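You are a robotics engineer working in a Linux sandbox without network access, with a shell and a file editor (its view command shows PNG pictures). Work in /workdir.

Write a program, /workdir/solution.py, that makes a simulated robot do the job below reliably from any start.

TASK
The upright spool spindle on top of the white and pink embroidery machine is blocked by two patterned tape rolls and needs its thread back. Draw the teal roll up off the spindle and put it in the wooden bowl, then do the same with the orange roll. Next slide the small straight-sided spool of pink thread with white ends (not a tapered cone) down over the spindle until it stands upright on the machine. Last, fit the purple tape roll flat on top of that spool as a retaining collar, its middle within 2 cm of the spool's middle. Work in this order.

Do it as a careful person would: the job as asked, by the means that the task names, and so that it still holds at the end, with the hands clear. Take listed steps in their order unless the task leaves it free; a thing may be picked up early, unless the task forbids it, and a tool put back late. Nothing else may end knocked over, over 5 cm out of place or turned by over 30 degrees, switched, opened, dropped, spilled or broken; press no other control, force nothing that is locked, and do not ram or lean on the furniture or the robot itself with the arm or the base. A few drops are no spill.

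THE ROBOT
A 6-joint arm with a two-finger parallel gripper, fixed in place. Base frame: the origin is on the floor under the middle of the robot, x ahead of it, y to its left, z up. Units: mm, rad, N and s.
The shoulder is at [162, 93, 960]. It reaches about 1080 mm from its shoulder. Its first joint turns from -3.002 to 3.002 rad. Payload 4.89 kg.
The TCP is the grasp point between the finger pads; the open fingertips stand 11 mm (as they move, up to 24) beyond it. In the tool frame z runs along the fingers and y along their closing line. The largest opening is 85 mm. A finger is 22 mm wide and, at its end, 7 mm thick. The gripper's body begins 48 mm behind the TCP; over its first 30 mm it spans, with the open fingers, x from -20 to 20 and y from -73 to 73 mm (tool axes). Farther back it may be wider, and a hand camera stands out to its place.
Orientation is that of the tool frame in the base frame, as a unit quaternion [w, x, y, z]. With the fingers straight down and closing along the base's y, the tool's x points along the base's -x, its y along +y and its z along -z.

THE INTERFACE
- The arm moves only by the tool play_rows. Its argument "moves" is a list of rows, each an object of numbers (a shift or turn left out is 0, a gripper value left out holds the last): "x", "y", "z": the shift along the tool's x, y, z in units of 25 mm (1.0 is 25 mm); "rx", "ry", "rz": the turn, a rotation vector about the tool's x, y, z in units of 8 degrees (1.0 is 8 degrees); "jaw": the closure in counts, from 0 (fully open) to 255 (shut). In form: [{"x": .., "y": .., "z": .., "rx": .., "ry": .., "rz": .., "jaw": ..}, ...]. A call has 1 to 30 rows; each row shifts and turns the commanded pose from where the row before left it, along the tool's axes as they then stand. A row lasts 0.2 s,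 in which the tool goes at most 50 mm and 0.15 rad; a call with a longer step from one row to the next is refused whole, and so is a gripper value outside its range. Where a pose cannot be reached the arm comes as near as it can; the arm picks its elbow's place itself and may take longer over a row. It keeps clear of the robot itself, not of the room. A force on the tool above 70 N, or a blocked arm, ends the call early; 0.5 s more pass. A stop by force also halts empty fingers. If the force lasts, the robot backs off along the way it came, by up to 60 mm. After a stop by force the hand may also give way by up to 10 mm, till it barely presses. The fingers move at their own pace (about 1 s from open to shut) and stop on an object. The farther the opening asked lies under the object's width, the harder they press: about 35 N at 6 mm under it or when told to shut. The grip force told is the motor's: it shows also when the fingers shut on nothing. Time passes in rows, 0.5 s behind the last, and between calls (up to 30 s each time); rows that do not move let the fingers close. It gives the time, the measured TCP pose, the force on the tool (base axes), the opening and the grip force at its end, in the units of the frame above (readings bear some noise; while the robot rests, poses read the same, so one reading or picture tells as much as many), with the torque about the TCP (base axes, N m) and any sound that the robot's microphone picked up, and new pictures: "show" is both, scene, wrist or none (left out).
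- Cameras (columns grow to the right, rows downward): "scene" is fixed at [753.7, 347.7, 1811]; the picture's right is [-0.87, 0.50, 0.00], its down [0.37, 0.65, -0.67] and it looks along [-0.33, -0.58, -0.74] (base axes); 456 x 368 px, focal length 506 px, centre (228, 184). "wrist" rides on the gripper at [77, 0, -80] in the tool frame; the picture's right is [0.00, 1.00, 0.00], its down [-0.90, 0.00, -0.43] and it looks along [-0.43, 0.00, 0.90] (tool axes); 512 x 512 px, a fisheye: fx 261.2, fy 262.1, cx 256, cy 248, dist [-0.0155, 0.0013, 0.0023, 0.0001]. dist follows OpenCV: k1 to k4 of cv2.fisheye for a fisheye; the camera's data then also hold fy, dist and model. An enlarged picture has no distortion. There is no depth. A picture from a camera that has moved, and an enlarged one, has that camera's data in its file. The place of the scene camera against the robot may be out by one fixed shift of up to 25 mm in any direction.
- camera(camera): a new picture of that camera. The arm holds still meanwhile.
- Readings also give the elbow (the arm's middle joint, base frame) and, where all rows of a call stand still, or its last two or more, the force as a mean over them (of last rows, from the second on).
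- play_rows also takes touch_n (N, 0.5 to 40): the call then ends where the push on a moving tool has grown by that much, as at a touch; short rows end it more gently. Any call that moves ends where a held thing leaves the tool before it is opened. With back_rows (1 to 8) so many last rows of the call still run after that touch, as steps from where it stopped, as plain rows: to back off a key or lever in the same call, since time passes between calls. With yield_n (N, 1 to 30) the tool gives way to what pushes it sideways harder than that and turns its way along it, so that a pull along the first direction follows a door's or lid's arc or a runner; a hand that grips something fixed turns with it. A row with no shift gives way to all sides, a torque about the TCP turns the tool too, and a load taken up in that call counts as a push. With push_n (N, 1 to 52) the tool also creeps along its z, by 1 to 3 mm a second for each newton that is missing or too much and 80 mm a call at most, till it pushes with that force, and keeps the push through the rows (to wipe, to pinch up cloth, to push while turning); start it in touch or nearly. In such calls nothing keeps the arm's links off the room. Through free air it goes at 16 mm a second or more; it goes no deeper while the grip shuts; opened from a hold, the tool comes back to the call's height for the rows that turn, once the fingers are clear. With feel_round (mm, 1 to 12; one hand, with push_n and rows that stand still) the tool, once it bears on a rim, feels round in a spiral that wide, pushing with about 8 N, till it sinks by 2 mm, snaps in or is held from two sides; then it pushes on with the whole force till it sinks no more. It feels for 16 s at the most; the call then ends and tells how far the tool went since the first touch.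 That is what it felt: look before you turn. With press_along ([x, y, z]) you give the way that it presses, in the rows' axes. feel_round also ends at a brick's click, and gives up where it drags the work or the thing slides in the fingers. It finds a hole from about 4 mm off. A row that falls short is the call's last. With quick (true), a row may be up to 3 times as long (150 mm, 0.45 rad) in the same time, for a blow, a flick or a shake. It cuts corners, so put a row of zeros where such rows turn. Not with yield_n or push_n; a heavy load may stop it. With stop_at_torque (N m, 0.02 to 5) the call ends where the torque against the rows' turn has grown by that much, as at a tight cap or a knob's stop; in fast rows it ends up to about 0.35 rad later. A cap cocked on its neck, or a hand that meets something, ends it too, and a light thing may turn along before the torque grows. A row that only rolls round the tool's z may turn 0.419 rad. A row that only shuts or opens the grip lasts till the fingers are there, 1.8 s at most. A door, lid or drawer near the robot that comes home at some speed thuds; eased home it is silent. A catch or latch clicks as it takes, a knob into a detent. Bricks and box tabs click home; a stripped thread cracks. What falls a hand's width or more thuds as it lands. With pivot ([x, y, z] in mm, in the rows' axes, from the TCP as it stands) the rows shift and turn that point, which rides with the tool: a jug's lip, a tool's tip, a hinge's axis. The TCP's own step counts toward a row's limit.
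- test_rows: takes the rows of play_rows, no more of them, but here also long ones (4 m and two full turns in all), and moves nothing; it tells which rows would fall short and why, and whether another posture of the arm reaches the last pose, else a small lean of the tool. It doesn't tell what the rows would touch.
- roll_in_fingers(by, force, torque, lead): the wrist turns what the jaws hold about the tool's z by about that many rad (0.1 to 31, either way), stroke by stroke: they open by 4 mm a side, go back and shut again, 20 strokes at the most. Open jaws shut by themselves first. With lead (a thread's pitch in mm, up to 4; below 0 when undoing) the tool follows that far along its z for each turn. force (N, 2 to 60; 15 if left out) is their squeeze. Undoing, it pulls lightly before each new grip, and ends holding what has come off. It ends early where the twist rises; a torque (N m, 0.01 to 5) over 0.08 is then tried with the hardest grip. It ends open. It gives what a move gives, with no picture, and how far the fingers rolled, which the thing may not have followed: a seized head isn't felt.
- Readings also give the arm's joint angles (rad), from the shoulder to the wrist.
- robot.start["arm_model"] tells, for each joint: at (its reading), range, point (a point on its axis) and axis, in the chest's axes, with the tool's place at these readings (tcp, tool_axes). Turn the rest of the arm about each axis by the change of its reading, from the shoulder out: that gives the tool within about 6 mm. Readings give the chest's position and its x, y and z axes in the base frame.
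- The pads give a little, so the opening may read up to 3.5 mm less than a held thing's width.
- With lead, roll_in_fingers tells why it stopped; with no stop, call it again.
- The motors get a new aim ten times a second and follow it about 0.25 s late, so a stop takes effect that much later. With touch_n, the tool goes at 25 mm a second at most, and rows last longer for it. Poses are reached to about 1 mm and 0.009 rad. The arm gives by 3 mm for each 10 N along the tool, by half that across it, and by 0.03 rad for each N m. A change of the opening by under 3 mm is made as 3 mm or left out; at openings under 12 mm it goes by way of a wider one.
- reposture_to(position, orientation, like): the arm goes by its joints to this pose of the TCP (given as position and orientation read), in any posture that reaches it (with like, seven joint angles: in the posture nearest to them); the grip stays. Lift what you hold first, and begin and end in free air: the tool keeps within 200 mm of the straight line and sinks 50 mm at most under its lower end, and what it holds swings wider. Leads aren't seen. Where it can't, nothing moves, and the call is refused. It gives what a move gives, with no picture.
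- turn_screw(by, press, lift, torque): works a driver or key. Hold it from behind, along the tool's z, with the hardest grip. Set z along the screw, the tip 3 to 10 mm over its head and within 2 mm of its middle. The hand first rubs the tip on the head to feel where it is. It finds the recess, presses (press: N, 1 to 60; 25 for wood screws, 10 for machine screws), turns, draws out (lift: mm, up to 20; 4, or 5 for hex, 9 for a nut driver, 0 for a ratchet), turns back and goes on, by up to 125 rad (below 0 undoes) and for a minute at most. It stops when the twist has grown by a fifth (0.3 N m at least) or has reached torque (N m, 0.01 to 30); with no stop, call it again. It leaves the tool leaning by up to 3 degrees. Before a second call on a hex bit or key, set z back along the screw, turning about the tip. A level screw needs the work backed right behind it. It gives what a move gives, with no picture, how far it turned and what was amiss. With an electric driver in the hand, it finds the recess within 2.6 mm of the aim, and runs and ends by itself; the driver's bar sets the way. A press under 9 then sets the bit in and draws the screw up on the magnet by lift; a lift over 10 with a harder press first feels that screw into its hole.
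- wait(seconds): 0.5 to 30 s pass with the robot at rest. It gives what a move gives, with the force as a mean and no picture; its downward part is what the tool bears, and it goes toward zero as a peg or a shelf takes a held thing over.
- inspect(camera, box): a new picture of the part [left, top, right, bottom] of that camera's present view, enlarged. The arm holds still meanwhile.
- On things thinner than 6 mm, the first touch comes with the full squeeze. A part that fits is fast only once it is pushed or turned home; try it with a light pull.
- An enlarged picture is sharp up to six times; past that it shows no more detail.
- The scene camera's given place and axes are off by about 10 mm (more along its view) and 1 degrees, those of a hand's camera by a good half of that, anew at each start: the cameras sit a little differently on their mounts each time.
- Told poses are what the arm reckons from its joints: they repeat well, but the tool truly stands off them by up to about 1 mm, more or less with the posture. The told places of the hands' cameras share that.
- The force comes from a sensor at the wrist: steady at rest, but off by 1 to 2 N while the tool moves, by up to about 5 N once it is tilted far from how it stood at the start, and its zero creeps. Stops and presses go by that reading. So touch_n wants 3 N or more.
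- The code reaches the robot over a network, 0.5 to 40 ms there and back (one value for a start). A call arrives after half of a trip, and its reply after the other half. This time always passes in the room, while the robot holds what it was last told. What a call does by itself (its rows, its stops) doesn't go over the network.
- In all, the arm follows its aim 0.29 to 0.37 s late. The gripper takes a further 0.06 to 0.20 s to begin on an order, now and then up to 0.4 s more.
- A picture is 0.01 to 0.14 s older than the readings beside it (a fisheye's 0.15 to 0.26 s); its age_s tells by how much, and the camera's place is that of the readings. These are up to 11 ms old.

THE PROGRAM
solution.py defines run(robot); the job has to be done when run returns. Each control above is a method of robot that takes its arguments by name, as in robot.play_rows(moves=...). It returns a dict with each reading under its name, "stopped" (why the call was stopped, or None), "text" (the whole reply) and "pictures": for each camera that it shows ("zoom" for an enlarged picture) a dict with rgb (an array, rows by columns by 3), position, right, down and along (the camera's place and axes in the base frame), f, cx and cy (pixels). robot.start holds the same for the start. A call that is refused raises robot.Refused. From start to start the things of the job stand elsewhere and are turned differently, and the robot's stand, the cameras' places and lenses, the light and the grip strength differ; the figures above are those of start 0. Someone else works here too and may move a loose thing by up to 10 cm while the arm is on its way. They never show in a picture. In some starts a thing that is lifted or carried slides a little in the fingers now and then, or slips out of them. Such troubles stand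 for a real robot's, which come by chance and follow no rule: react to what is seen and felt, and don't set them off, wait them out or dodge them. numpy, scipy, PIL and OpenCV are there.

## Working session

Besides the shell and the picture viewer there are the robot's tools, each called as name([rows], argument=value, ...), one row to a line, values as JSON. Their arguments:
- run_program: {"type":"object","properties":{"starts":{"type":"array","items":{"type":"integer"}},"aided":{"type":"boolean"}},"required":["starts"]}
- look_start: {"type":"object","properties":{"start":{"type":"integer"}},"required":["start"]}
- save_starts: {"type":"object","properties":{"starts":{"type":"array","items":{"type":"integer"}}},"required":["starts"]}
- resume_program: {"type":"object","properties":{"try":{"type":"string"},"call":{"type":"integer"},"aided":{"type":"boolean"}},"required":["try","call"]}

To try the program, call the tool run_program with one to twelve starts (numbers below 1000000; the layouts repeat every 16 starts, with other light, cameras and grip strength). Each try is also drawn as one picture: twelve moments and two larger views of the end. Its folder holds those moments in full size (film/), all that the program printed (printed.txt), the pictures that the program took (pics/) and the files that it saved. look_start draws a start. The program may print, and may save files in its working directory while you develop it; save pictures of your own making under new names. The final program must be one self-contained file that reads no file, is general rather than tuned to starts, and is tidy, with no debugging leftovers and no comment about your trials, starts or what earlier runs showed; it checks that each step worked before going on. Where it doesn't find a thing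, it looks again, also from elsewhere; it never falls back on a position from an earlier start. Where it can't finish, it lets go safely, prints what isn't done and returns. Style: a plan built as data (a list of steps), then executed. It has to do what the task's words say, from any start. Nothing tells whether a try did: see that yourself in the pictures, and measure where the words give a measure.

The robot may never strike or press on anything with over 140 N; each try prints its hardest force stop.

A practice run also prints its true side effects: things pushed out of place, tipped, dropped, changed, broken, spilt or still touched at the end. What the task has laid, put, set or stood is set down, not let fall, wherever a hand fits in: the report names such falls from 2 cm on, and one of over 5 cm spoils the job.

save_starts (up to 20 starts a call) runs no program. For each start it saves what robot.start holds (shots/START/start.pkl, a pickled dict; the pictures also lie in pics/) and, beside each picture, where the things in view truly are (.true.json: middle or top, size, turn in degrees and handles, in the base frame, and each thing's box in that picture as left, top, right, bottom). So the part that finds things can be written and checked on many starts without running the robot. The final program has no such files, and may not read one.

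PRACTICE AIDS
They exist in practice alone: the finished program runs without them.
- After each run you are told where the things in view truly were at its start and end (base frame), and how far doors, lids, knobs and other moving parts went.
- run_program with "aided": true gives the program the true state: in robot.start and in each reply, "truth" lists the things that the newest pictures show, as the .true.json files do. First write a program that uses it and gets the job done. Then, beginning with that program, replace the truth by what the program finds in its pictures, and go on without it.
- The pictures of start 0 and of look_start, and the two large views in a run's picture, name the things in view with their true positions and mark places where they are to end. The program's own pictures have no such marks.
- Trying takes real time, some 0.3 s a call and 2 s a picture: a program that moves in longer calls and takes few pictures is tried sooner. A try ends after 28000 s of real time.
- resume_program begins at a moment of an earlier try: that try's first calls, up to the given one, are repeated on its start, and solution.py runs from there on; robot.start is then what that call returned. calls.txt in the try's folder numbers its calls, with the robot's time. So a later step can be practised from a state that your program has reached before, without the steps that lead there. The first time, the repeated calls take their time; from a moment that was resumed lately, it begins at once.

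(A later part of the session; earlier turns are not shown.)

run_program(starts=[100,101,102,103,104,105,106,107,108,109,110,111])

```text
start 100: the program ran to its end; ended at 258 s after 173 calls; force stops 0; side effects: none; picture: runs/016_start100/film.png
truly, at the start (base frame, mm): washi tape middle [730.0, 90.0, 1177.0], turned 90.0 degrees; bead bowl middle [648.0, -92.0, 906.0], turned 173.0 degrees; washi tape middle [730.0, 90.0, 1162.0], turned 90.0 degrees; embroidery thread spool middle [509.0, -121.0, 903.0], turned -128.0 degrees; embroidery machine spool pin top [730.0, 92.0, 1155.0], turned -90.0 degrees; washi tape middle [470.0, -310.0, 887.0], turned -126.0 degrees; embroidery machine handwheel middle [720.0, -40.0, 1090.0], turned to 0.0 degrees (shut 0.0, open 360.0)
truly, at the end (base frame, mm): washi tape middle [650.0, -92.0, 892.0], turned 135.0 degrees; bead bowl middle [648.0, -92.0, 906.0], turned 173.0 degrees; washi tape middle [651.0, -93.0, 907.0], turned 121.0 degrees; embroidery thread spool middle [731.0, 93.0, 1178.0], turned -127.0 degrees; embroidery machine spool pin top [730.0, 92.0, 1155.0], turned -90.0 degrees; washi tape middle [731.0, 93.0, 1208.0], turned -120.0 degrees; embroidery machine handwheel middle [720.0, -40.0, 1090.0], turned to 0.0 degrees (shut 0.0, open 360.0); embroidery machine sew button middle [656.0, 22.0, 990.0], slid to -0.0 (shut 0.0, open 4.0); embroidery machine power switch middle [465.0, 7.0, 903.0], turned to -25.0 degrees (shut -25.0, open 25.0); embroidery machine foot lever middle [674.0, 270.0, 1057.0], turned to 0.0 degrees (shut 0.0, open 50.0); embroidery machine hoop carriage middle [565.0, 222.0, 938.0], slid to 0.0 (shut -2.0, open 170.0); thread spool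 middle [944.0, -2.0, 1453.0], turned -85.0 degrees
truly, parts that move: embroidery machine handwheel turns from 0 (shut) to 360 (open) degrees: 0 at the start, 0 to 0 on the way, 0 at the end; embroidery machine foot lever turns from 0 (shut) to 50 (open) degrees: 0 at the start, 0 to 0 on the way, 0 at the end; embroidery machine sew button slides from 0 (shut) to 4 (open) mm: -0 at the start, -0 to -0 on the way, -0 at the end; embroidery machine hoop carriage slides from -2 (shut) to 170 (open) mm: 0 at the start, 0 to 0 on the way, 0 at the end; yarn winder swift turns from 0 (shut) to 360 (open) degrees: -0 at the start, -0 to -0 on the way, -0 at the end; yarn winder spindle turns from 0 (shut) to 360 (open) degrees: 0 at the start, 0 to 0 on the way, 0 at the end; embroidery machine power switch turns from -25 (shut) to 25 (open) degrees: -25 at the start, -25 to -25 on the way, -25 at the end; embroidery machine presser foot slides from 0 (shut) to 18 (open) mm: -0 at the start, -0 to -0 on the way, -0 at the end
find the machine
calibrate the hand's camera
find the things on the bench
put the teal roll in the bowl
put the orange roll in the bowl
measure the bare spindle
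slide the pink spool onto the spindle
  it sits 0.4 mm off the spindle's axis, tilted by 0.2 degrees
fit the purple roll on top of the spool
  it sits 0.5 mm off the spindle's axis, tilted by 0.4 degrees
let go and take the hand away
all done

start 101: the program ran to its end; ended at 260 s after 174 calls; force stops 0; side effects: none; picture: runs/016_start101/film.png
truly, at the start (base frame, mm): washi tape middle [630.0, -10.0, 1177.0], turned 90.0 degrees; bead bowl middle [586.0, -401.0, 906.0], turned 39.0 degrees; washi tape middle [630.0, -10.0, 1162.0], turned 90.0 degrees; embroidery thread spool middle [444.0, -196.0, 903.0], turned -27.0 degrees; embroidery machine spool pin top [630.0, -8.0, 1155.0], turned -90.0 degrees; washi tape middle [404.0, -374.0, 887.0], turned -45.0 degrees; embroidery machine handwheel middle [620.0, -140.0, 1090.0], turned to 0.0 degrees (shut 0.0, open 360.0); embroidery machine sew button middle [556.0, -78.0, 990.0], slid to -0.0 (shut 0.0, open 4.0)
truly, at the end (base frame, mm): washi tape middle [586.0, -403.0, 892.0], turned 45.0 degrees; bead bowl middle [586.0, -401.0, 906.0], turned 39.0 degrees; washi tape middle [586.0, -401.0, 907.0], turned 30.0 degrees; embroidery thread spool middle [630.0, -7.0, 1178.0], turned 22.0 degrees; embroidery machine spool pin top [630.0, -8.0, 1155.0], turned -90.0 degrees; washi tape middle [630.0, -7.0, 1208.0], turned -47.0 degrees; embroidery machine handwheel middle [620.0, -140.0, 1090.0], turned to 0.0 degrees (shut 0.0, open 360.0); embroidery machine sew button middle [556.0, -78.0, 990.0], slid to -0.0 (shut 0.0, open 4.0); embroidery machine power switch middle [365.0, -93.0, 903.0], turned to -25.0 degrees (shut -25.0, open 25.0); embroidery machine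 foot lever middle [575.0, 170.0, 1057.0], turned to 0.0 degrees (shut 0.0, open 50.0); embroidery machine hoop carriage middle [465.0, 122.0, 938.0], slid to 0.0 (shut -2.0, open 170.0)
truly, parts that move: embroidery machine handwheel turns from 0 (shut) to 360 (open) degrees: 0 at the start, 0 to 0 on the way, 0 at the end; embroidery machine sew button slides from 0 (shut) to 4 (open) mm: -0 at the start, -0 to -0 on the way, -0 at the end; embroidery machine foot lever turns from 0 (shut) to 50 (open) degrees: 0 at the start, 0 to 0 on the way, 0 at the end; embroidery machine hoop carriage slides from -2 (shut) to 170 (open) mm: 0 at the start, 0 to 0 on the way, 0 at the end; yarn winder swift turns from 0 (shut) to 360 (open) degrees: -0 at the start, -0 to -0 on the way, -0 at the end; yarn winder spindle turns from 0 (shut) to 360 (open) degrees: 0 at the start, 0 to 0 on the way, 0 at the end; embroidery machine power switch turns from -25 (shut) to 25 (open) degrees: -25 at the start, -25 to -25 on the way, -25 at the end; embroidery machine needle bar slides from -1 (shut) to 21 (open) mm: -0 at the start, -0 to -0 on the way, -0 at the end
find the machine
calibrate the hand's camera
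find the things on the bench
put the teal roll in the bowl
put the orange roll in the bowl
measure the bare spindle
slide the pink spool onto the spindle
  it sits 0.8 mm off the spindle's axis, tilted by 0.1 degrees
fit the purple roll on top of the spool
  it sits 0.9 mm off the spindle's axis, tilted by 0.5 degrees
let go and take the hand away
all done

start 102: the program ran to its end; ended at 254 s after 176 calls; force stops 0; side effects: none; picture: runs/016_start102/film.png
truly, at the start (base frame, mm): washi tape middle [630.0, 90.0, 1177.0], turned 90.0 degrees; bead bowl middle [778.0, -240.0, 906.0], turned 10.0 degrees; washi tape middle [630.0, 90.0, 1162.0], turned 90.0 degrees; embroidery thread spool middle [422.0, -115.0, 903.0], turned 111.0 degrees; embroidery machine spool pin top [630.0, 92.0, 1155.0], turned -90.0 degrees; washi tape middle [412.0, -240.0, 887.0], turned 41.0 degrees; embroidery machine handwheel middle [620.0, -40.0, 1090.0], turned to 0.0 degrees (shut 0.0, open 360.0)
truly, at the end (base frame, mm): washi tape middle [779.0, -243.0, 892.0], turned 45.0 degrees; bead bowl middle [778.0, -240.0, 906.0], turned 10.0 degrees; washi tape middle [778.0, -242.0, 907.0], turned 30.0 degrees; embroidery thread spool middle [629.0, 92.0, 1178.0], turned 112.0 degrees; embroidery machine spool pin top [630.0, 92.0, 1155.0], turned -90.0 degrees; washi tape middle [630.0, 92.0, 1208.0], turned 42.0 degrees; embroidery machine handwheel middle [620.0, -40.0, 1090.0], turned to 0.0 degrees (shut 0.0, open 360.0); embroidery machine sew button middle [556.0, 22.0, 990.0], slid to -0.0 (shut 0.0, open 4.0); embroidery machine power switch middle [365.0, 7.0, 903.0], turned to -25.0 degrees (shut -25.0, open 25.0); embroidery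 machine foot lever middle [574.0, 270.0, 1057.0], turned to 0.0 degrees (shut 0.0, open 50.0); embroidery machine hoop carriage middle [465.0, 222.0, 938.0], slid to 0.0 (shut -2.0, open 170.0)
truly, parts that move: embroidery machine handwheel turns from 0 (shut) to 360 (open) degrees: 0 at the start, 0 to 0 on the way, 0 at the end; embroidery machine sew button slides from 0 (shut) to 4 (open) mm: -0 at the start, -0 to -0 on the way, -0 at the end; embroidery machine foot lever turns from 0 (shut) to 50 (open) degrees: 0 at the start, 0 to 0 on the way, 0 at the end; embroidery machine hoop carriage slides from -2 (shut) to 170 (open) mm: 0 at the start, 0 to 0 on the way, 0 at the end; embroidery machine power switch turns from -25 (shut) to 25 (open) degrees: -25 at the start, -25 to -25 on the way, -25 at the end; yarn winder swift turns from 0 (shut) to 360 (open) degrees: -0 at the start, -0 to -0 on the way, -0 at the end; yarn winder spindle turns from 0 (shut) to 360 (open) degrees: 0 at the start, 0 to 0 on the way, 0 at the end; embroidery machine presser foot slides from 0 (shut) to 18 (open) mm: -0 at the start, -0 to -0 on the way, -0 at the end
find the machine
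calibrate the hand's camera
find the things on the bench
put the teal roll in the bowl
put the orange roll in the bowl
measure the bare spindle
slide the pink spool onto the spindle
  it sits 1.2 mm off the spindle's axis, tilted by 0.0 degrees
fit the purple roll on top of the spool
  it sits 0.7 mm off the spindle's axis, tilted by 0.4 degrees
let go and take the hand away
all done

start 103: the program ran to its end; ended at 258 s after 176 calls; force stops 0; side effects: none; picture: runs/016_start103/film.png
truly, at the start (base frame, mm): washi tape middle [630.0, 40.0, 1177.0], turned 90.0 degrees; bead bowl middle [598.0, -220.0, 906.0], turned 21.0 degrees; washi tape middle [630.0, 40.0, 1162.0], turned 90.0 degrees; embroidery thread spool middle [448.0, -232.0, 903.0], turned -134.0 degrees; embroidery machine spool pin top [630.0, 42.0, 1155.0], turned -90.0 degrees; washi tape middle [456.0, -318.0, 887.0], turned -137.0 degrees; embroidery machine handwheel middle [620.0, -90.0, 1090.0], turned to 0.0 degrees (shut 0.0, open 360.0)
truly, at the end (base frame, mm): washi tape middle [595.0, -221.0, 892.0], turned 90.0 degrees; bead bowl middle [598.0, -220.0, 906.0], turned 21.0 degrees; washi tape middle [597.0, -221.0, 907.0], turned 90.0 degrees; embroidery thread spool middle [630.0, 42.0, 1178.0], turned -134.0 degrees; embroidery machine spool pin top [630.0, 42.0, 1155.0], turned -90.0 degrees; washi tape middle [630.0, 43.0, 1208.0], turned -136.0 degrees; embroidery machine handwheel middle [620.0, -90.0, 1090.0], turned to 0.0 degrees (shut 0.0, open 360.0); embroidery machine sew button middle [556.0, -28.0, 990.0], slid to -0.0 (shut 0.0, open 4.0); embroidery machine power switch middle [365.0, -43.0, 903.0], turned to -25.0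 degrees (shut -25.0, open 25.0); embroidery machine foot lever middle [575.0, 220.0, 1057.0], turned to 0.0 degrees (shut 0.0, open 50.0); embroidery machine hoop carriage middle [465.0, 172.0, 938.0], slid to 0.0 (shut -2.0, open 170.0); thread spool middle [844.0, -52.0, 1453.0], turned -85.0 degrees
truly, parts that move: embroidery machine handwheel turns from 0 (shut) to 360 (open) degrees: 0 at the start, 0 to 0 on the way, 0 at the end; embroidery machine sew button slides from 0 (shut) to 4 (open) mm: -0 at the start, -0 to -0 on the way, -0 at the end; embroidery machine foot lever turns from 0 (shut) to 50 (open) degrees: 0 at the start, 0 to 0 on the way, 0 at the end; embroidery machine hoop carriage slides from -2 (shut) to 170 (open) mm: 0 at the start, 0 to 0 on the way, 0 at the end; yarn winder swift turns from 0 (shut) to 360 (open) degrees: -0 at the start, -0 to -0 on the way, -0 at the end; yarn winder spindle turns from 0 (shut) to 360 (open) degrees: 0 at the start, 0 to 0 on the way, 0 at the end; embroidery machine power switch turns from -25 (shut) to 25 (open) degrees: -25 at the start, -25 to -25 on the way, -25 at the end; embroidery machine needle bar slides from -1 (shut) to 21 (open) mm: -0 at the start, -0 to -0 on the way, -0 at the end
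find the machine
calibrate the hand's camera
find the things on the bench
put the teal roll in the bowl
put the orange roll in the bowl
measure the bare spindle
slide the pink spool onto the spindle
  it sits 0.1 mm off the spindle's axis, tilted by 0.1 degrees
fit the purple roll on top of the spool
  it sits 0.7 mm off the spindle's axis, tilted by 0.3 degrees
let go and take the hand away
all done

start 104: the program ran to its end; ended at 266 s after 177 calls; force stops 0; side effects: none; picture: runs/016_start104/film.png
truly, at the start (base frame, mm): washi tape middle [730.0, -10.0, 1177.0], turned 90.0 degrees; bead bowl middle [790.0, -407.0, 906.0], turned 167.0 degrees; washi tape middle [730.0, -10.0, 1162.0], turned 90.0 degrees; embroidery thread spool middle [482.0, -240.0, 903.0], turned 144.0 degrees; embroidery machine spool pin top [730.0, -8.0, 1155.0], turned -90.0 degrees; washi tape middle [534.0, -348.0, 887.0], turned 101.0 degrees
truly, at the end (base frame, mm): washi tape middle [793.0, -416.0, 892.0], turned 30.0 degrees; bead bowl middle [790.0, -407.0, 906.0], turned 168.0 degrees; washi tape middle [794.0, -414.0, 907.0], turned 51.0 degrees; embroidery thread spool middle [730.0, -8.0, 1178.0], turned 145.0 degrees; embroidery machine spool pin top [730.0, -8.0, 1155.0], turned -90.0 degrees; washi tape middle [730.0, -8.0, 1208.0], turned 103.0 degrees; embroidery machine handwheel middle [720.0, -140.0, 1090.0], turned to 0.0 degrees (shut 0.0, open 360.0); embroidery machine sew button middle [656.0, -78.0, 990.0], slid to -0.0 (shut 0.0, open 4.0); embroidery machine power switch middle [465.0, -93.0, 903.0], turned to -25.0 degrees (shut -25.0, open 25.0); embroidery machine foot lever middle [675.0, 170.0, 1057.0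], turned to 0.0 degrees (shut 0.0, open 50.0); embroidery machine hoop carriage middle [565.0, 122.0, 938.0], slid to 0.0 (shut -2.0, open 170.0); thread spool middle [944.0, -102.0, 1453.0], turned -85.0 degrees
truly, parts that move: embroidery machine handwheel turns from 0 (shut) to 360 (open) degrees: 0 at the start, 0 to 0 on the way, 0 at the end; embroidery machine foot lever turns from 0 (shut) to 50 (open) degrees: 0 at the start, 0 to 0 on the way, 0 at the end; embroidery machine sew button slides from 0 (shut) to 4 (open) mm: -0 at the start, -0 to -0 on the way, -0 at the end; embroidery machine hoop carriage slides from -2 (shut) to 170 (open) mm: 0 at the start, 0 to 0 on the way, 0 at the end; yarn winder swift turns from 0 (shut) to 360 (open) degrees: -0 at the start, -0 to -0 on the way, -0 at the end; yarn winder spindle turns from 0 (shut) to 360 (open) degrees: 0 at the start, 0 to 0 on the way, 0 at the end; embroidery machine power switch turns from -25 (shut) to 25 (open) degrees: -25 at the start, -25 to -25 on the way, -25 at the end; embroidery machine needle bar slides from -1 (shut) to 21 (open) mm: -0 at the start, -0 to -0 on the way, -0 at the end
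find the machine
calibrate the hand's camera
find the things on the bench
put the teal roll in the bowl
put the orange roll in the bowl
measure the bare spindle
slide the pink spool onto the spindle
  it sits 0.5 mm off the spindle's axis, tilted by 0.2 degrees
fit the purple roll on top of the spool
  it sits 0.8 mm off the spindle's axis, tilted by 0.2 degrees
let go and take the hand away
all done

start 105: the program ran to its end; ended at 267 s after 180 calls; force stops 0; side effects: none; picture: runs/016_start105/film.png
truly, at the start (base frame, mm): washi tape middle [630.0, -10.0, 1177.0], turned 90.0 degrees; bead bowl middle [666.0, -331.0, 906.0], turned 26.0 degrees; washi tape middle [630.0, -10.0, 1162.0], turned 90.0 degrees; embroidery thread spool middle [389.0, -268.0, 903.0], turned -16.0 degrees; embroidery machine spool pin top [630.0, -8.0, 1155.0], turned -90.0 degrees; washi tape middle [460.0, -357.0, 887.0], turned 50.0 degrees; embroidery machine handwheel middle [620.0, -140.0, 1090.0], turned to 0.0 degrees (shut 0.0, open 360.0); embroidery machine sew button middle [556.0, -78.0, 990.0], slid to -0.0 (shut 0.0, open 4.0)
truly, at the end (base frame, mm): washi tape middle [669.0, -332.0, 892.0], turned 90.0 degrees; bead bowl middle [666.0, -331.0, 906.0], turned 26.0 degrees; washi tape middle [667.0, -332.0, 907.0], turned 60.0 degrees; embroidery thread spool middle [630.0, -9.0, 1178.0], turned -16.0 degrees; embroidery machine spool pin top [630.0, -8.0, 1155.0], turned -90.0 degrees; washi tape middle [630.0, -9.0, 1208.0], turned 60.0 degrees; embroidery machine handwheel middle [620.0, -140.0, 1090.0], turned to 0.0 degrees (shut 0.0, open 360.0); embroidery machine sew button middle [556.0, -78.0, 990.0], slid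 to -0.0 (shut 0.0, open 4.0); embroidery machine power switch middle [365.0, -93.0, 903.0], turned to -25.0 degrees (shut -25.0, open 25.0); embroidery machine foot lever middle [575.0, 170.0, 1057.0], turned to 0.0 degrees (shut 0.0, open 50.0); embroidery machine presser foot middle [611.0, 122.0, 995.0], slid to -0.0 (shut 0.0, open 18.0); embroidery machine hoop carriage middle [465.0, 122.0, 938.0], slid to 0.0 (shut -2.0, open 170.0); thread spool middle [844.0, -102.0, 1453.0], turned -85.0 degrees
truly, parts that move: embroidery machine handwheel turns from 0 (shut) to 360 (open) degrees: 0 at the start, 0 to 0 on the way, 0 at the end; embroidery machine sew button slides from 0 (shut) to 4 (open) mm: -0 at the start, -0 to -0 on the way, -0 at the end; embroidery machine foot lever turns from 0 (shut) to 50 (open) degrees: 0 at the start, 0 to 0 on the way, 0 at the end; embroidery machine presser foot slides from 0 (shut) to 18 (open) mm: -0 at the start, -0 to -0 on the way, -0 at the end; embroidery machine hoop carriage slides from -2 (shut) to 170 (open) mm: 0 at the start, 0 to 0 on the way, 0 at the end; yarn winder swift turns from 0 (shut) to 360 (open) degrees: -0 at the start, -0 to -0 on the way, -0 at the end; yarn winder spindle turns from 0 (shut) to 360 (open) degrees: 0 at the start, 0 to 0 on the way, 0 at the end; embroidery machine power switch turns from -25 (shut) to 25 (open) degrees: -25 at the start, -25 to -25 on the way, -25 at the end
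find the machine
calibrate the hand's camera
find the things on the bench
put the teal roll in the bowl
put the orange roll in the bowl
measure the bare spindle
slide the pink spool onto the spindle
  it sits 0.8 mm off the spindle's axis, tilted by 0.0 degrees
fit the purple roll on top of the spool
  it sits 1.5 mm off the spindle's axis, tilted by 0.2 degrees
let go and take the hand away
all done

start 106: the program ran to its end; ended at 255 s after 173 calls; force stops 0; side effects: none; picture: runs/016_start106/film.png
truly, at the start (base frame, mm): washi tape middle [730.0, 90.0, 1177.0], turned 90.0 degrees; bead bowl middle [650.0, -169.0, 906.0], turned 178.0 degrees; washi tape middle [730.0, 90.0, 1162.0], turned 90.0 degrees; embroidery thread spool middle [456.0, -134.0, 903.0], turned -99.0 degrees; embroidery machine spool pin top [730.0, 92.0, 1155.0], turned -90.0 degrees; washi tape middle [518.0, -324.0, 887.0], turned -176.0 degrees
truly, at the end (base frame, mm): washi tape middle [652.0, -170.0, 892.0], turned 82.0 degrees; bead bowl middle [650.0, -169.0, 906.0], turned 178.0 degrees; washi tape middle [650.0, -170.0, 907.0], turned 85.0 degrees; embroidery thread spool middle [730.0, 93.0, 1178.0], turned -114.0 degrees; embroidery machine spool pin top [730.0, 92.0, 1155.0], turned -90.0 degrees; washi tape middle [731.0, 93.0, 1208.0], turned -120.0 degrees; embroidery machine handwheel middle [720.0, -40.0, 1090.0], turned to 0.0 degrees (shut 0.0, open 360.0); embroidery machine sew button middle [656.0, 22.0, 990.0], slid to -0.0 (shut 0.0, open 4.0); embroidery machine power switch middle [465.0, 7.0, 903.0], turned to -25.0 degrees (shut -25.0, open 25.0); embroidery machine foot lever middle [674.0, 270.0, 1057.0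], turned to 0.0 degrees (shut 0.0, open 50.0); embroidery machine hoop carriage middle [565.0, 222.0, 938.0], slid to 0.0 (shut -2.0, open 170.0)
truly, parts that move: embroidery machine handwheel turns from 0 (shut) to 360 (open) degrees: 0 at the start, 0 to 0 on the way, 0 at the end; embroidery machine foot lever turns from 0 (shut) to 50 (open) degrees: 0 at the start, 0 to 0 on the way, 0 at the end; embroidery machine sew button slides from 0 (shut) to 4 (open) mm: -0 at the start, -0 to -0 on the way, -0 at the end; embroidery machine hoop carriage slides from -2 (shut) to 170 (open) mm: 0 at the start, 0 to 0 on the way, 0 at the end; embroidery machine power switch turns from -25 (shut) to 25 (open) degrees: -25 at the start, -25 to -25 on the way, -25 at the end; yarn winder swift turns from 0 (shut) to 360 (open) degrees: -0 at the start, -0 to -0 on the way, -0 at the end; yarn winder spindle turns from 0 (shut) to 360 (open) degrees: 0 at the start, 0 to 0 on the way, 0 at the end; embroidery machine presser foot slides from 0 (shut) to 18 (open) mm: -0 at the start, -0 to -0 on the way, -0 at the end
find the machine
calibrate the hand's camera
find the things on the bench
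put the teal roll in the bowl
put the orange roll in the bowl
measure the bare spindle
slide the pink spool onto the spindle
  it sits 0.4 mm off the spindle's axis, tilted by 0.3 degrees
fit the purple roll on top of the spool
  it sits 1.3 mm off the spindle's axis, tilted by 0.4 degrees
let go and take the hand away
all done

start 107: the program ran to its end; ended at 295 s after 197 calls; force stops 0; side effects: none; picture: runs/016_start107/film.png
truly, at the start (base frame, mm): washi tape middle [680.0, -10.0, 1177.0], turned 90.0 degrees; bead bowl middle [657.0, -440.0, 906.0], turned -174.0 degrees; washi tape middle [680.0, -10.0, 1162.0], turned 90.0 degrees; embroidery thread spool middle [452.0, -212.0, 903.0], turned -75.0 degrees; embroidery machine spool pin top [680.0, -8.0, 1155.0], turned -90.0 degrees; washi tape middle [439.0, -422.0, 887.0], turned 113.0 degrees; embroidery machine handwheel middle [670.0, -140.0, 1090.0], turned to 0.0 degrees (shut 0.0, open 360.0); embroidery machine foot lever middle [625.0, 170.0, 1057.0], turned to 0.0 degrees (shut 0.0, open 50.0)
truly, at the end (base frame, mm): washi tape middle [657.0, -447.0, 892.0], turned 15.0 degrees; bead bowl middle [657.0, -440.0, 906.0], turned -174.0 degrees; washi tape middle [656.0, -442.0, 907.0], turned 14.0 degrees; embroidery thread spool middle [680.0, -7.0, 1178.0], turned -76.0 degrees; washi tape middle [680.0, -8.0, 1208.0], turned 132.0 degrees; embroidery machine handwheel middle [670.0, -140.0, 1090.0], turned to 0.0 degrees (shut 0.0, open 360.0); embroidery machine sew button middle [606.0, -78.0, 990.0], slid to -0.0 (shut 0.0, open 4.0); embroidery machine power switch middle [415.0, -93.0, 903.0], turned to -25.0 degrees (shut -25.0, open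 25.0); embroidery machine foot lever middle [625.0, 170.0, 1057.0], turned to 0.0 degrees (shut 0.0, open 50.0); embroidery machine hoop carriage middle [515.0, 122.0, 938.0], slid to 0.0 (shut -2.0, open 170.0)
truly, parts that move: embroidery machine handwheel turns from 0 (shut) to 360 (open) degrees: 0 at the start, 0 to 0 on the way, 0 at the end; embroidery machine foot lever turns from 0 (shut) to 50 (open) degrees: 0 at the start, 0 to 0 on the way, 0 at the end; embroidery machine sew button slides from 0 (shut) to 4 (open) mm: -0 at the start, -0 to -0 on the way, -0 at the end; embroidery machine hoop carriage slides from -2 (shut) to 170 (open) mm: 0 at the start, 0 to 0 on the way, 0 at the end; yarn winder swift turns from 0 (shut) to 360 (open) degrees: -0 at the start, -0 to -0 on the way, -0 at the end; yarn winder spindle turns from 0 (shut) to 360 (open) degrees: 0 at the start, 0 to 0 on the way, 0 at the end; embroidery machine power switch turns from -25 (shut) to 25 (open) degrees: -25 at the start, -25 to -25 on the way, -25 at the end; embroidery machine needle bar slides from -1 (shut) to 21 (open) mm: -0 at the start, -0 to -0 on the way, -0 at the end
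find the machine
calibrate the hand's camera
find the things on the bench
put the teal roll in the bowl
put the orange roll in the bowl
measure the bare spindle
slide the pink spool onto the spindle
  the pink spool is not between the fingers
  the pink spool does not show where it was
  it sits 0.3 mm off the spindle's axis, tilted by 0.2 degrees
fit the purple roll on top of the spool
  it sits 0.7 mm off the spindle's axis, tilted by 0.4 degrees
let go and take the hand away
all done

start 108: the program ran to its end; ended at 280 s after 197 calls; force stops 0; side effects: none; picture: runs/016_start108/film.png
truly, at the start (base frame, mm): washi tape middle [680.0, -10.0, 1177.0], turned 90.0 degrees; bead bowl middle [872.0, -334.0, 906.0], turned 150.0 degrees; washi tape middle [680.0, -10.0, 1162.0], turned 90.0 degrees; embroidery thread spool middle [506.0, -194.0, 903.0], turned 124.0 degrees; embroidery machine spool pin top [680.0, -8.0, 1155.0], turned -90.0 degrees; washi tape middle [471.0, -349.0, 887.0], turned -119.0 degrees; embroidery machine handwheel middle [670.0, -140.0, 1090.0], turned to 0.0 degrees (shut 0.0, open 360.0); embroidery machine sew button middle [606.0, -78.0, 990.0], slid to -0.0 (shut 0.0, open 4.0)
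truly, at the end (base frame, mm): washi tape middle [871.0, -334.0, 892.0], turned 45.0 degrees; bead bowl middle [872.0, -334.0, 906.0], turned 150.0 degrees; washi tape middle [872.0, -337.0, 907.0], turned 30.0 degrees; embroidery thread spool middle [680.0, -8.0, 1178.0], turned 122.0 degrees; embroidery machine spool pin top [680.0, -8.0, 1155.0], turned -90.0 degrees; washi tape middle [681.0, -8.0, 1208.0], turned -120.0 degrees; embroidery machine handwheel middle [670.0, -140.0, 1090.0], turned to 0.0 degrees (shut 0.0, open 360.0); embroidery machine sew button middle [606.0, -78.0, 990.0], slid to -0.0 (shut 0.0, open 4.0); embroidery machine power switch middle [415.0, -93.0, 903.0], turned to -25.0 degrees (shut -25.0, open 25.0); embroidery machine foot lever middle [625.0, 170.0, 1057.0], turned to 0.0 degrees (shut 0.0, open 50.0); embroidery machine hoop carriage middle [515.0, 122.0, 938.0], slid to 0.0 (shut -2.0, open 170.0)
truly, parts that move: embroidery machine handwheel turns from 0 (shut) to 360 (open) degrees: 0 at the start, 0 to 0 on the way, 0 at the end; embroidery machine sew button slides from 0 (shut) to 4 (open) mm: -0 at the start, -0 to -0 on the way, -0 at the end; embroidery machine foot lever turns from 0 (shut) to 50 (open) degrees: 0 at the start, 0 to 0 on the way, 0 at the end; embroidery machine hoop carriage slides from -2 (shut) to 170 (open) mm: 0 at the start, 0 to 0 on the way, 0 at the end; yarn winder swift turns from 0 (shut) to 360 (open) degrees: -0 at the start, -0 to -0 on the way, -0 at the end; yarn winder spindle turns from 0 (shut) to 360 (open) degrees: 0 at the start, 0 to 0 on the way, 0 at the end; embroidery machine power switch turns from -25 (shut) to 25 (open) degrees: -25 at the start, -25 to -25 on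 the way, -25 at the end; embroidery machine needle bar slides from -1 (shut) to 21 (open) mm: -0 at the start, -0 to -0 on the way, -0 at the end
find the machine
calibrate the hand's camera
find the things on the bench
put the teal roll in the bowl
put the orange roll in the bowl
measure the bare spindle
slide the pink spool onto the spindle
  the pink spool does not show where it was
  it sits 0.4 mm off the spindle's axis, tilted by 0.2 degrees
fit the purple roll on top of the spool
  it sits 1.1 mm off the spindle's axis, tilted by 0.4 degrees
let go and take the hand away
all done

start 109: the program ran to its end; ended at 262 s after 175 calls; force stops 0; side effects: none; picture: runs/016_start109/film.png
truly, at the start (base frame, mm): washi tape middle [730.0, -10.0, 1177.0], turned 90.0 degrees; bead bowl middle [657.0, -320.0, 906.0], turned -168.0 degrees; washi tape middle [730.0, -10.0, 1162.0], turned 90.0 degrees; embroidery thread spool middle [550.0, -267.0, 903.0], turned -8.0 degrees; embroidery machine spool pin top [730.0, -8.0, 1155.0], turned -90.0 degrees; washi tape middle [518.0, -344.0, 887.0], turned 155.0 degrees
truly, at the end (base frame, mm): washi tape middle [660.0, -321.0, 892.0], turned 78.0 degrees; bead bowl middle [657.0, -320.0, 906.0], turned -169.0 degrees; washi tape middle [656.0, -322.0, 907.0], turned 59.0 degrees; embroidery thread spool middle [730.0, -8.0, 1178.0], turned -22.0 degrees; embroidery machine spool pin top [730.0, -8.0, 1155.0], turned -90.0 degrees; washi tape middle [730.0, -9.0, 1208.0], turned 155.0 degrees; embroidery machine handwheel middle [720.0, -140.0, 1090.0], turned to 0.0 degrees (shut 0.0, open 360.0); embroidery machine sew button middle [656.0, -78.0, 990.0], slid to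 -0.0 (shut 0.0, open 4.0); embroidery machine power switch middle [465.0, -93.0, 903.0], turned to -25.0 degrees (shut -25.0, open 25.0); embroidery machine foot lever middle [675.0, 170.0, 1057.0], turned to 0.0 degrees (shut 0.0, open 50.0); embroidery machine hoop carriage middle [565.0, 122.0, 938.0], slid to 0.0 (shut -2.0, open 170.0)
truly, parts that move: embroidery machine handwheel turns from 0 (shut) to 360 (open) degrees: 0 at the start, 0 to 0 on the way, 0 at the end; embroidery machine foot lever turns from 0 (shut) to 50 (open) degrees: 0 at the start, 0 to 0 on the way, 0 at the end; embroidery machine sew button slides from 0 (shut) to 4 (open) mm: -0 at the start, -0 to -0 on the way, -0 at the end; embroidery machine hoop carriage slides from -2 (shut) to 170 (open) mm: 0 at the start, 0 to 0 on the way, 0 at the end; yarn winder swift turns from 0 (shut) to 360 (open) degrees: -0 at the start, -0 to -0 on the way, -0 at the end; yarn winder spindle turns from 0 (shut) to 360 (open) degrees: 0 at the start, 0 to 0 on the way, 0 at the end; embroidery machine power switch turns from -25 (shut) to 25 (open) degrees: -25 at the start, -25 to -25 on the way, -25 at the end; embroidery machine needle bar slides from -1 (shut) to 21 (open) mm: -0 at the start, -0 to -0 on the way, -0 at the end
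find the machine
calibrate the hand's camera
find the things on the bench
put the teal roll in the bowl
put the orange roll in the bowl
measure the bare spindle
slide the pink spool onto the spindle
  it sits 0.2 mm off the spindle's axis, tilted by 0.2 degrees
fit the purple roll on top of the spool
  it sits 0.7 mm off the spindle's axis, tilted by 0.3 degrees
let go and take the hand away
all done

start 110: the program ran to its end; ended at 274 s after 184 calls; force stops 0; side effects: none; picture: runs/016_start110/film.png
truly, at the start (base frame, mm): washi tape middle [680.0, -10.0, 1177.0], turned 90.0 degrees; bead bowl middle [785.0, -392.0, 906.0], turned 110.0 degrees; washi tape middle [680.0, -10.0, 1162.0], turned 90.0 degrees; embroidery thread spool middle [442.0, -274.0, 903.0], turned -170.0 degrees; embroidery machine spool pin top [680.0, -8.0, 1155.0], turned -90.0 degrees; washi tape middle [505.0, -387.0, 887.0], turned -154.0 degrees
truly, at the end (base frame, mm): washi tape middle [790.0, -400.0, 892.0], turned 45.0 degrees; bead bowl middle [786.0, -393.0, 906.0], turned 109.0 degrees; washi tape middle [786.0, -396.0, 907.0], turned 57.0 degrees; embroidery thread spool middle [680.0, -8.0, 1178.0], turned -119.0 degrees; washi tape middle [679.0, -8.0, 1208.0], turned -121.0 degrees; embroidery machine handwheel middle [670.0, -140.0, 1090.0], turned to 0.0 degrees (shut 0.0, open 360.0); embroidery machine sew button middle [606.0, -78.0, 990.0], slid to -0.0 (shut 0.0, open 4.0); embroidery machine power switch middle [415.0, -93.0, 903.0], turned to -25.0 degrees (shut -25.0, open 25.0); embroidery machine foot lever middle [625.0, 170.0, 1057.0], turned to 0.0 degrees (shut 0.0, open 50.0); embroidery machine hoop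 carriage middle [515.0, 122.0, 938.0], slid to 0.0 (shut -2.0, open 170.0); thread spool middle [894.0, -102.0, 1453.0], turned -85.0 degrees
truly, parts that move: embroidery machine handwheel turns from 0 (shut) to 360 (open) degrees: 0 at the start, 0 to 0 on the way, 0 at the end; embroidery machine foot lever turns from 0 (shut) to 50 (open) degrees: 0 at the start, 0 to 0 on the way, 0 at the end; embroidery machine sew button slides from 0 (shut) to 4 (open) mm: -0 at the start, -0 to -0 on the way, -0 at the end; embroidery machine hoop carriage slides from -2 (shut) to 170 (open) mm: 0 at the start, 0 to 0 on the way, 0 at the end; yarn winder swift turns from 0 (shut) to 360 (open) degrees: -0 at the start, -0 to -0 on the way, -0 at the end; yarn winder spindle turns from 0 (shut) to 360 (open) degrees: 0 at the start, 0 to 0 on the way, 0 at the end; embroidery machine power switch turns from -25 (shut) to 25 (open) degrees: -25 at the start, -25 to -25 on the way, -25 at the end; embroidery machine presser foot slides from 0 (shut) to 18 (open) mm: -0 at the start, -0 to -0 on the way, -0 at the end
find the machine
calibrate the hand's camera
find the things on the bench
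put the teal roll in the bowl
put the orange roll in the bowl
measure the bare spindle
slide the pink spool onto the spindle
  the pink spool does not show where it was
  it sits 0.7 mm off the spindle's axis, tilted by 0.2 degrees
fit the purple roll on top of the spool
  it sits 1.5 mm off the spindle's axis, tilted by 0.5 degrees
let go and take the hand away
all done

start 111: the program ran to its end; ended at 271 s after 176 calls; force stops 0; side effects: none; picture: runs/016_start111/film.png
truly, at the start (base frame, mm): washi tape middle [680.0, 40.0, 1177.0], turned 90.0 degrees; bead bowl middle [905.0, -302.0, 906.0], turned 175.0 degrees; washi tape middle [680.0, 40.0, 1162.0], turned 90.0 degrees; embroidery thread spool middle [462.0, -145.0, 903.0], turned 12.0 degrees; embroidery machine spool pin top [680.0, 42.0, 1155.0], turned -90.0 degrees; washi tape middle [493.0, -375.0, 887.0], turned 87.0 degrees; embroidery machine handwheel middle [670.0, -90.0, 1090.0], turned to 0.0 degrees (shut 0.0, open 360.0)
truly, at the end (base frame, mm): bead bowl middle [905.0, -302.0, 906.0], turned 175.0 degrees; washi tape middle [905.0, -304.0, 907.0], turned -180.0 degrees; embroidery thread spool middle [680.0, 43.0, 1178.0], turned 63.0 degrees; embroidery machine spool pin top [680.0, 42.0, 1155.0], turned -90.0 degrees; washi tape middle [680.0, 43.0, 1208.0], turned 168.0 degrees; embroidery machine handwheel middle [670.0, -90.0, 1090.0], turned to 0.0 degrees (shut 0.0, open 360.0); embroidery machine sew button middle [606.0, -28.0, 990.0], slid to -0.0 (shut 0.0, open 4.0); embroidery machine power switch middle [415.0, -43.0, 903.0], turned to -25.0 degrees (shut -25.0, open 25.0); embroidery machine foot lever middle [625.0,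 220.0, 1057.0], turned to 0.0 degrees (shut 0.0, open 50.0); embroidery machine presser foot middle [661.0, 172.0, 995.0], slid to -0.0 (shut 0.0, open 18.0); embroidery machine hoop carriage middle [515.0, 172.0, 938.0], slid to 0.0 (shut -2.0, open 170.0); thread spool middle [894.0, -52.0, 1453.0], turned -85.0 degrees
truly, parts that move: embroidery machine handwheel turns from 0 (shut) to 360 (open) degrees: 0 at the start, 0 to 0 on the way, 0 at the end; embroidery machine sew button slides from 0 (shut) to 4 (open) mm: -0 at the start, -0 to -0 on the way, -0 at the end; embroidery machine foot lever turns from 0 (shut) to 50 (open) degrees: 0 at the start, 0 to 0 on the way, 0 at the end; embroidery machine hoop carriage slides from -2 (shut) to 170 (open) mm: 0 at the start, 0 to 0 on the way, 0 at the end; yarn winder swift turns from 0 (shut) to 360 (open) degrees: -0 at the start, -0 to -0 on the way, -0 at the end; yarn winder spindle turns from 0 (shut) to 360 (open) degrees: 0 at the start, 0 to 0 on the way, 0 at the end; embroidery machine power switch turns from -25 (shut) to 25 (open) degrees: -25 at the start, -25 to -25 on the way, -25 at the end; embroidery machine needle bar slides from -1 (shut) to 21 (open) mm: -0 at the start, -0 to -0 on the way, -0 at the end
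find the machine
calibrate the hand's camera
find the things on the bench
put the teal roll in the bowl
put the orange roll in the bowl
measure the bare spindle
slide the pink spool onto the spindle
  it sits 0.7 mm off the spindle's axis, tilted by 0.1 degrees
fit the purple roll on top of the spool
  it sits 0.9 mm off the spindle's axis, tilted by 0.4 degrees
let go and take the hand away
all done
```

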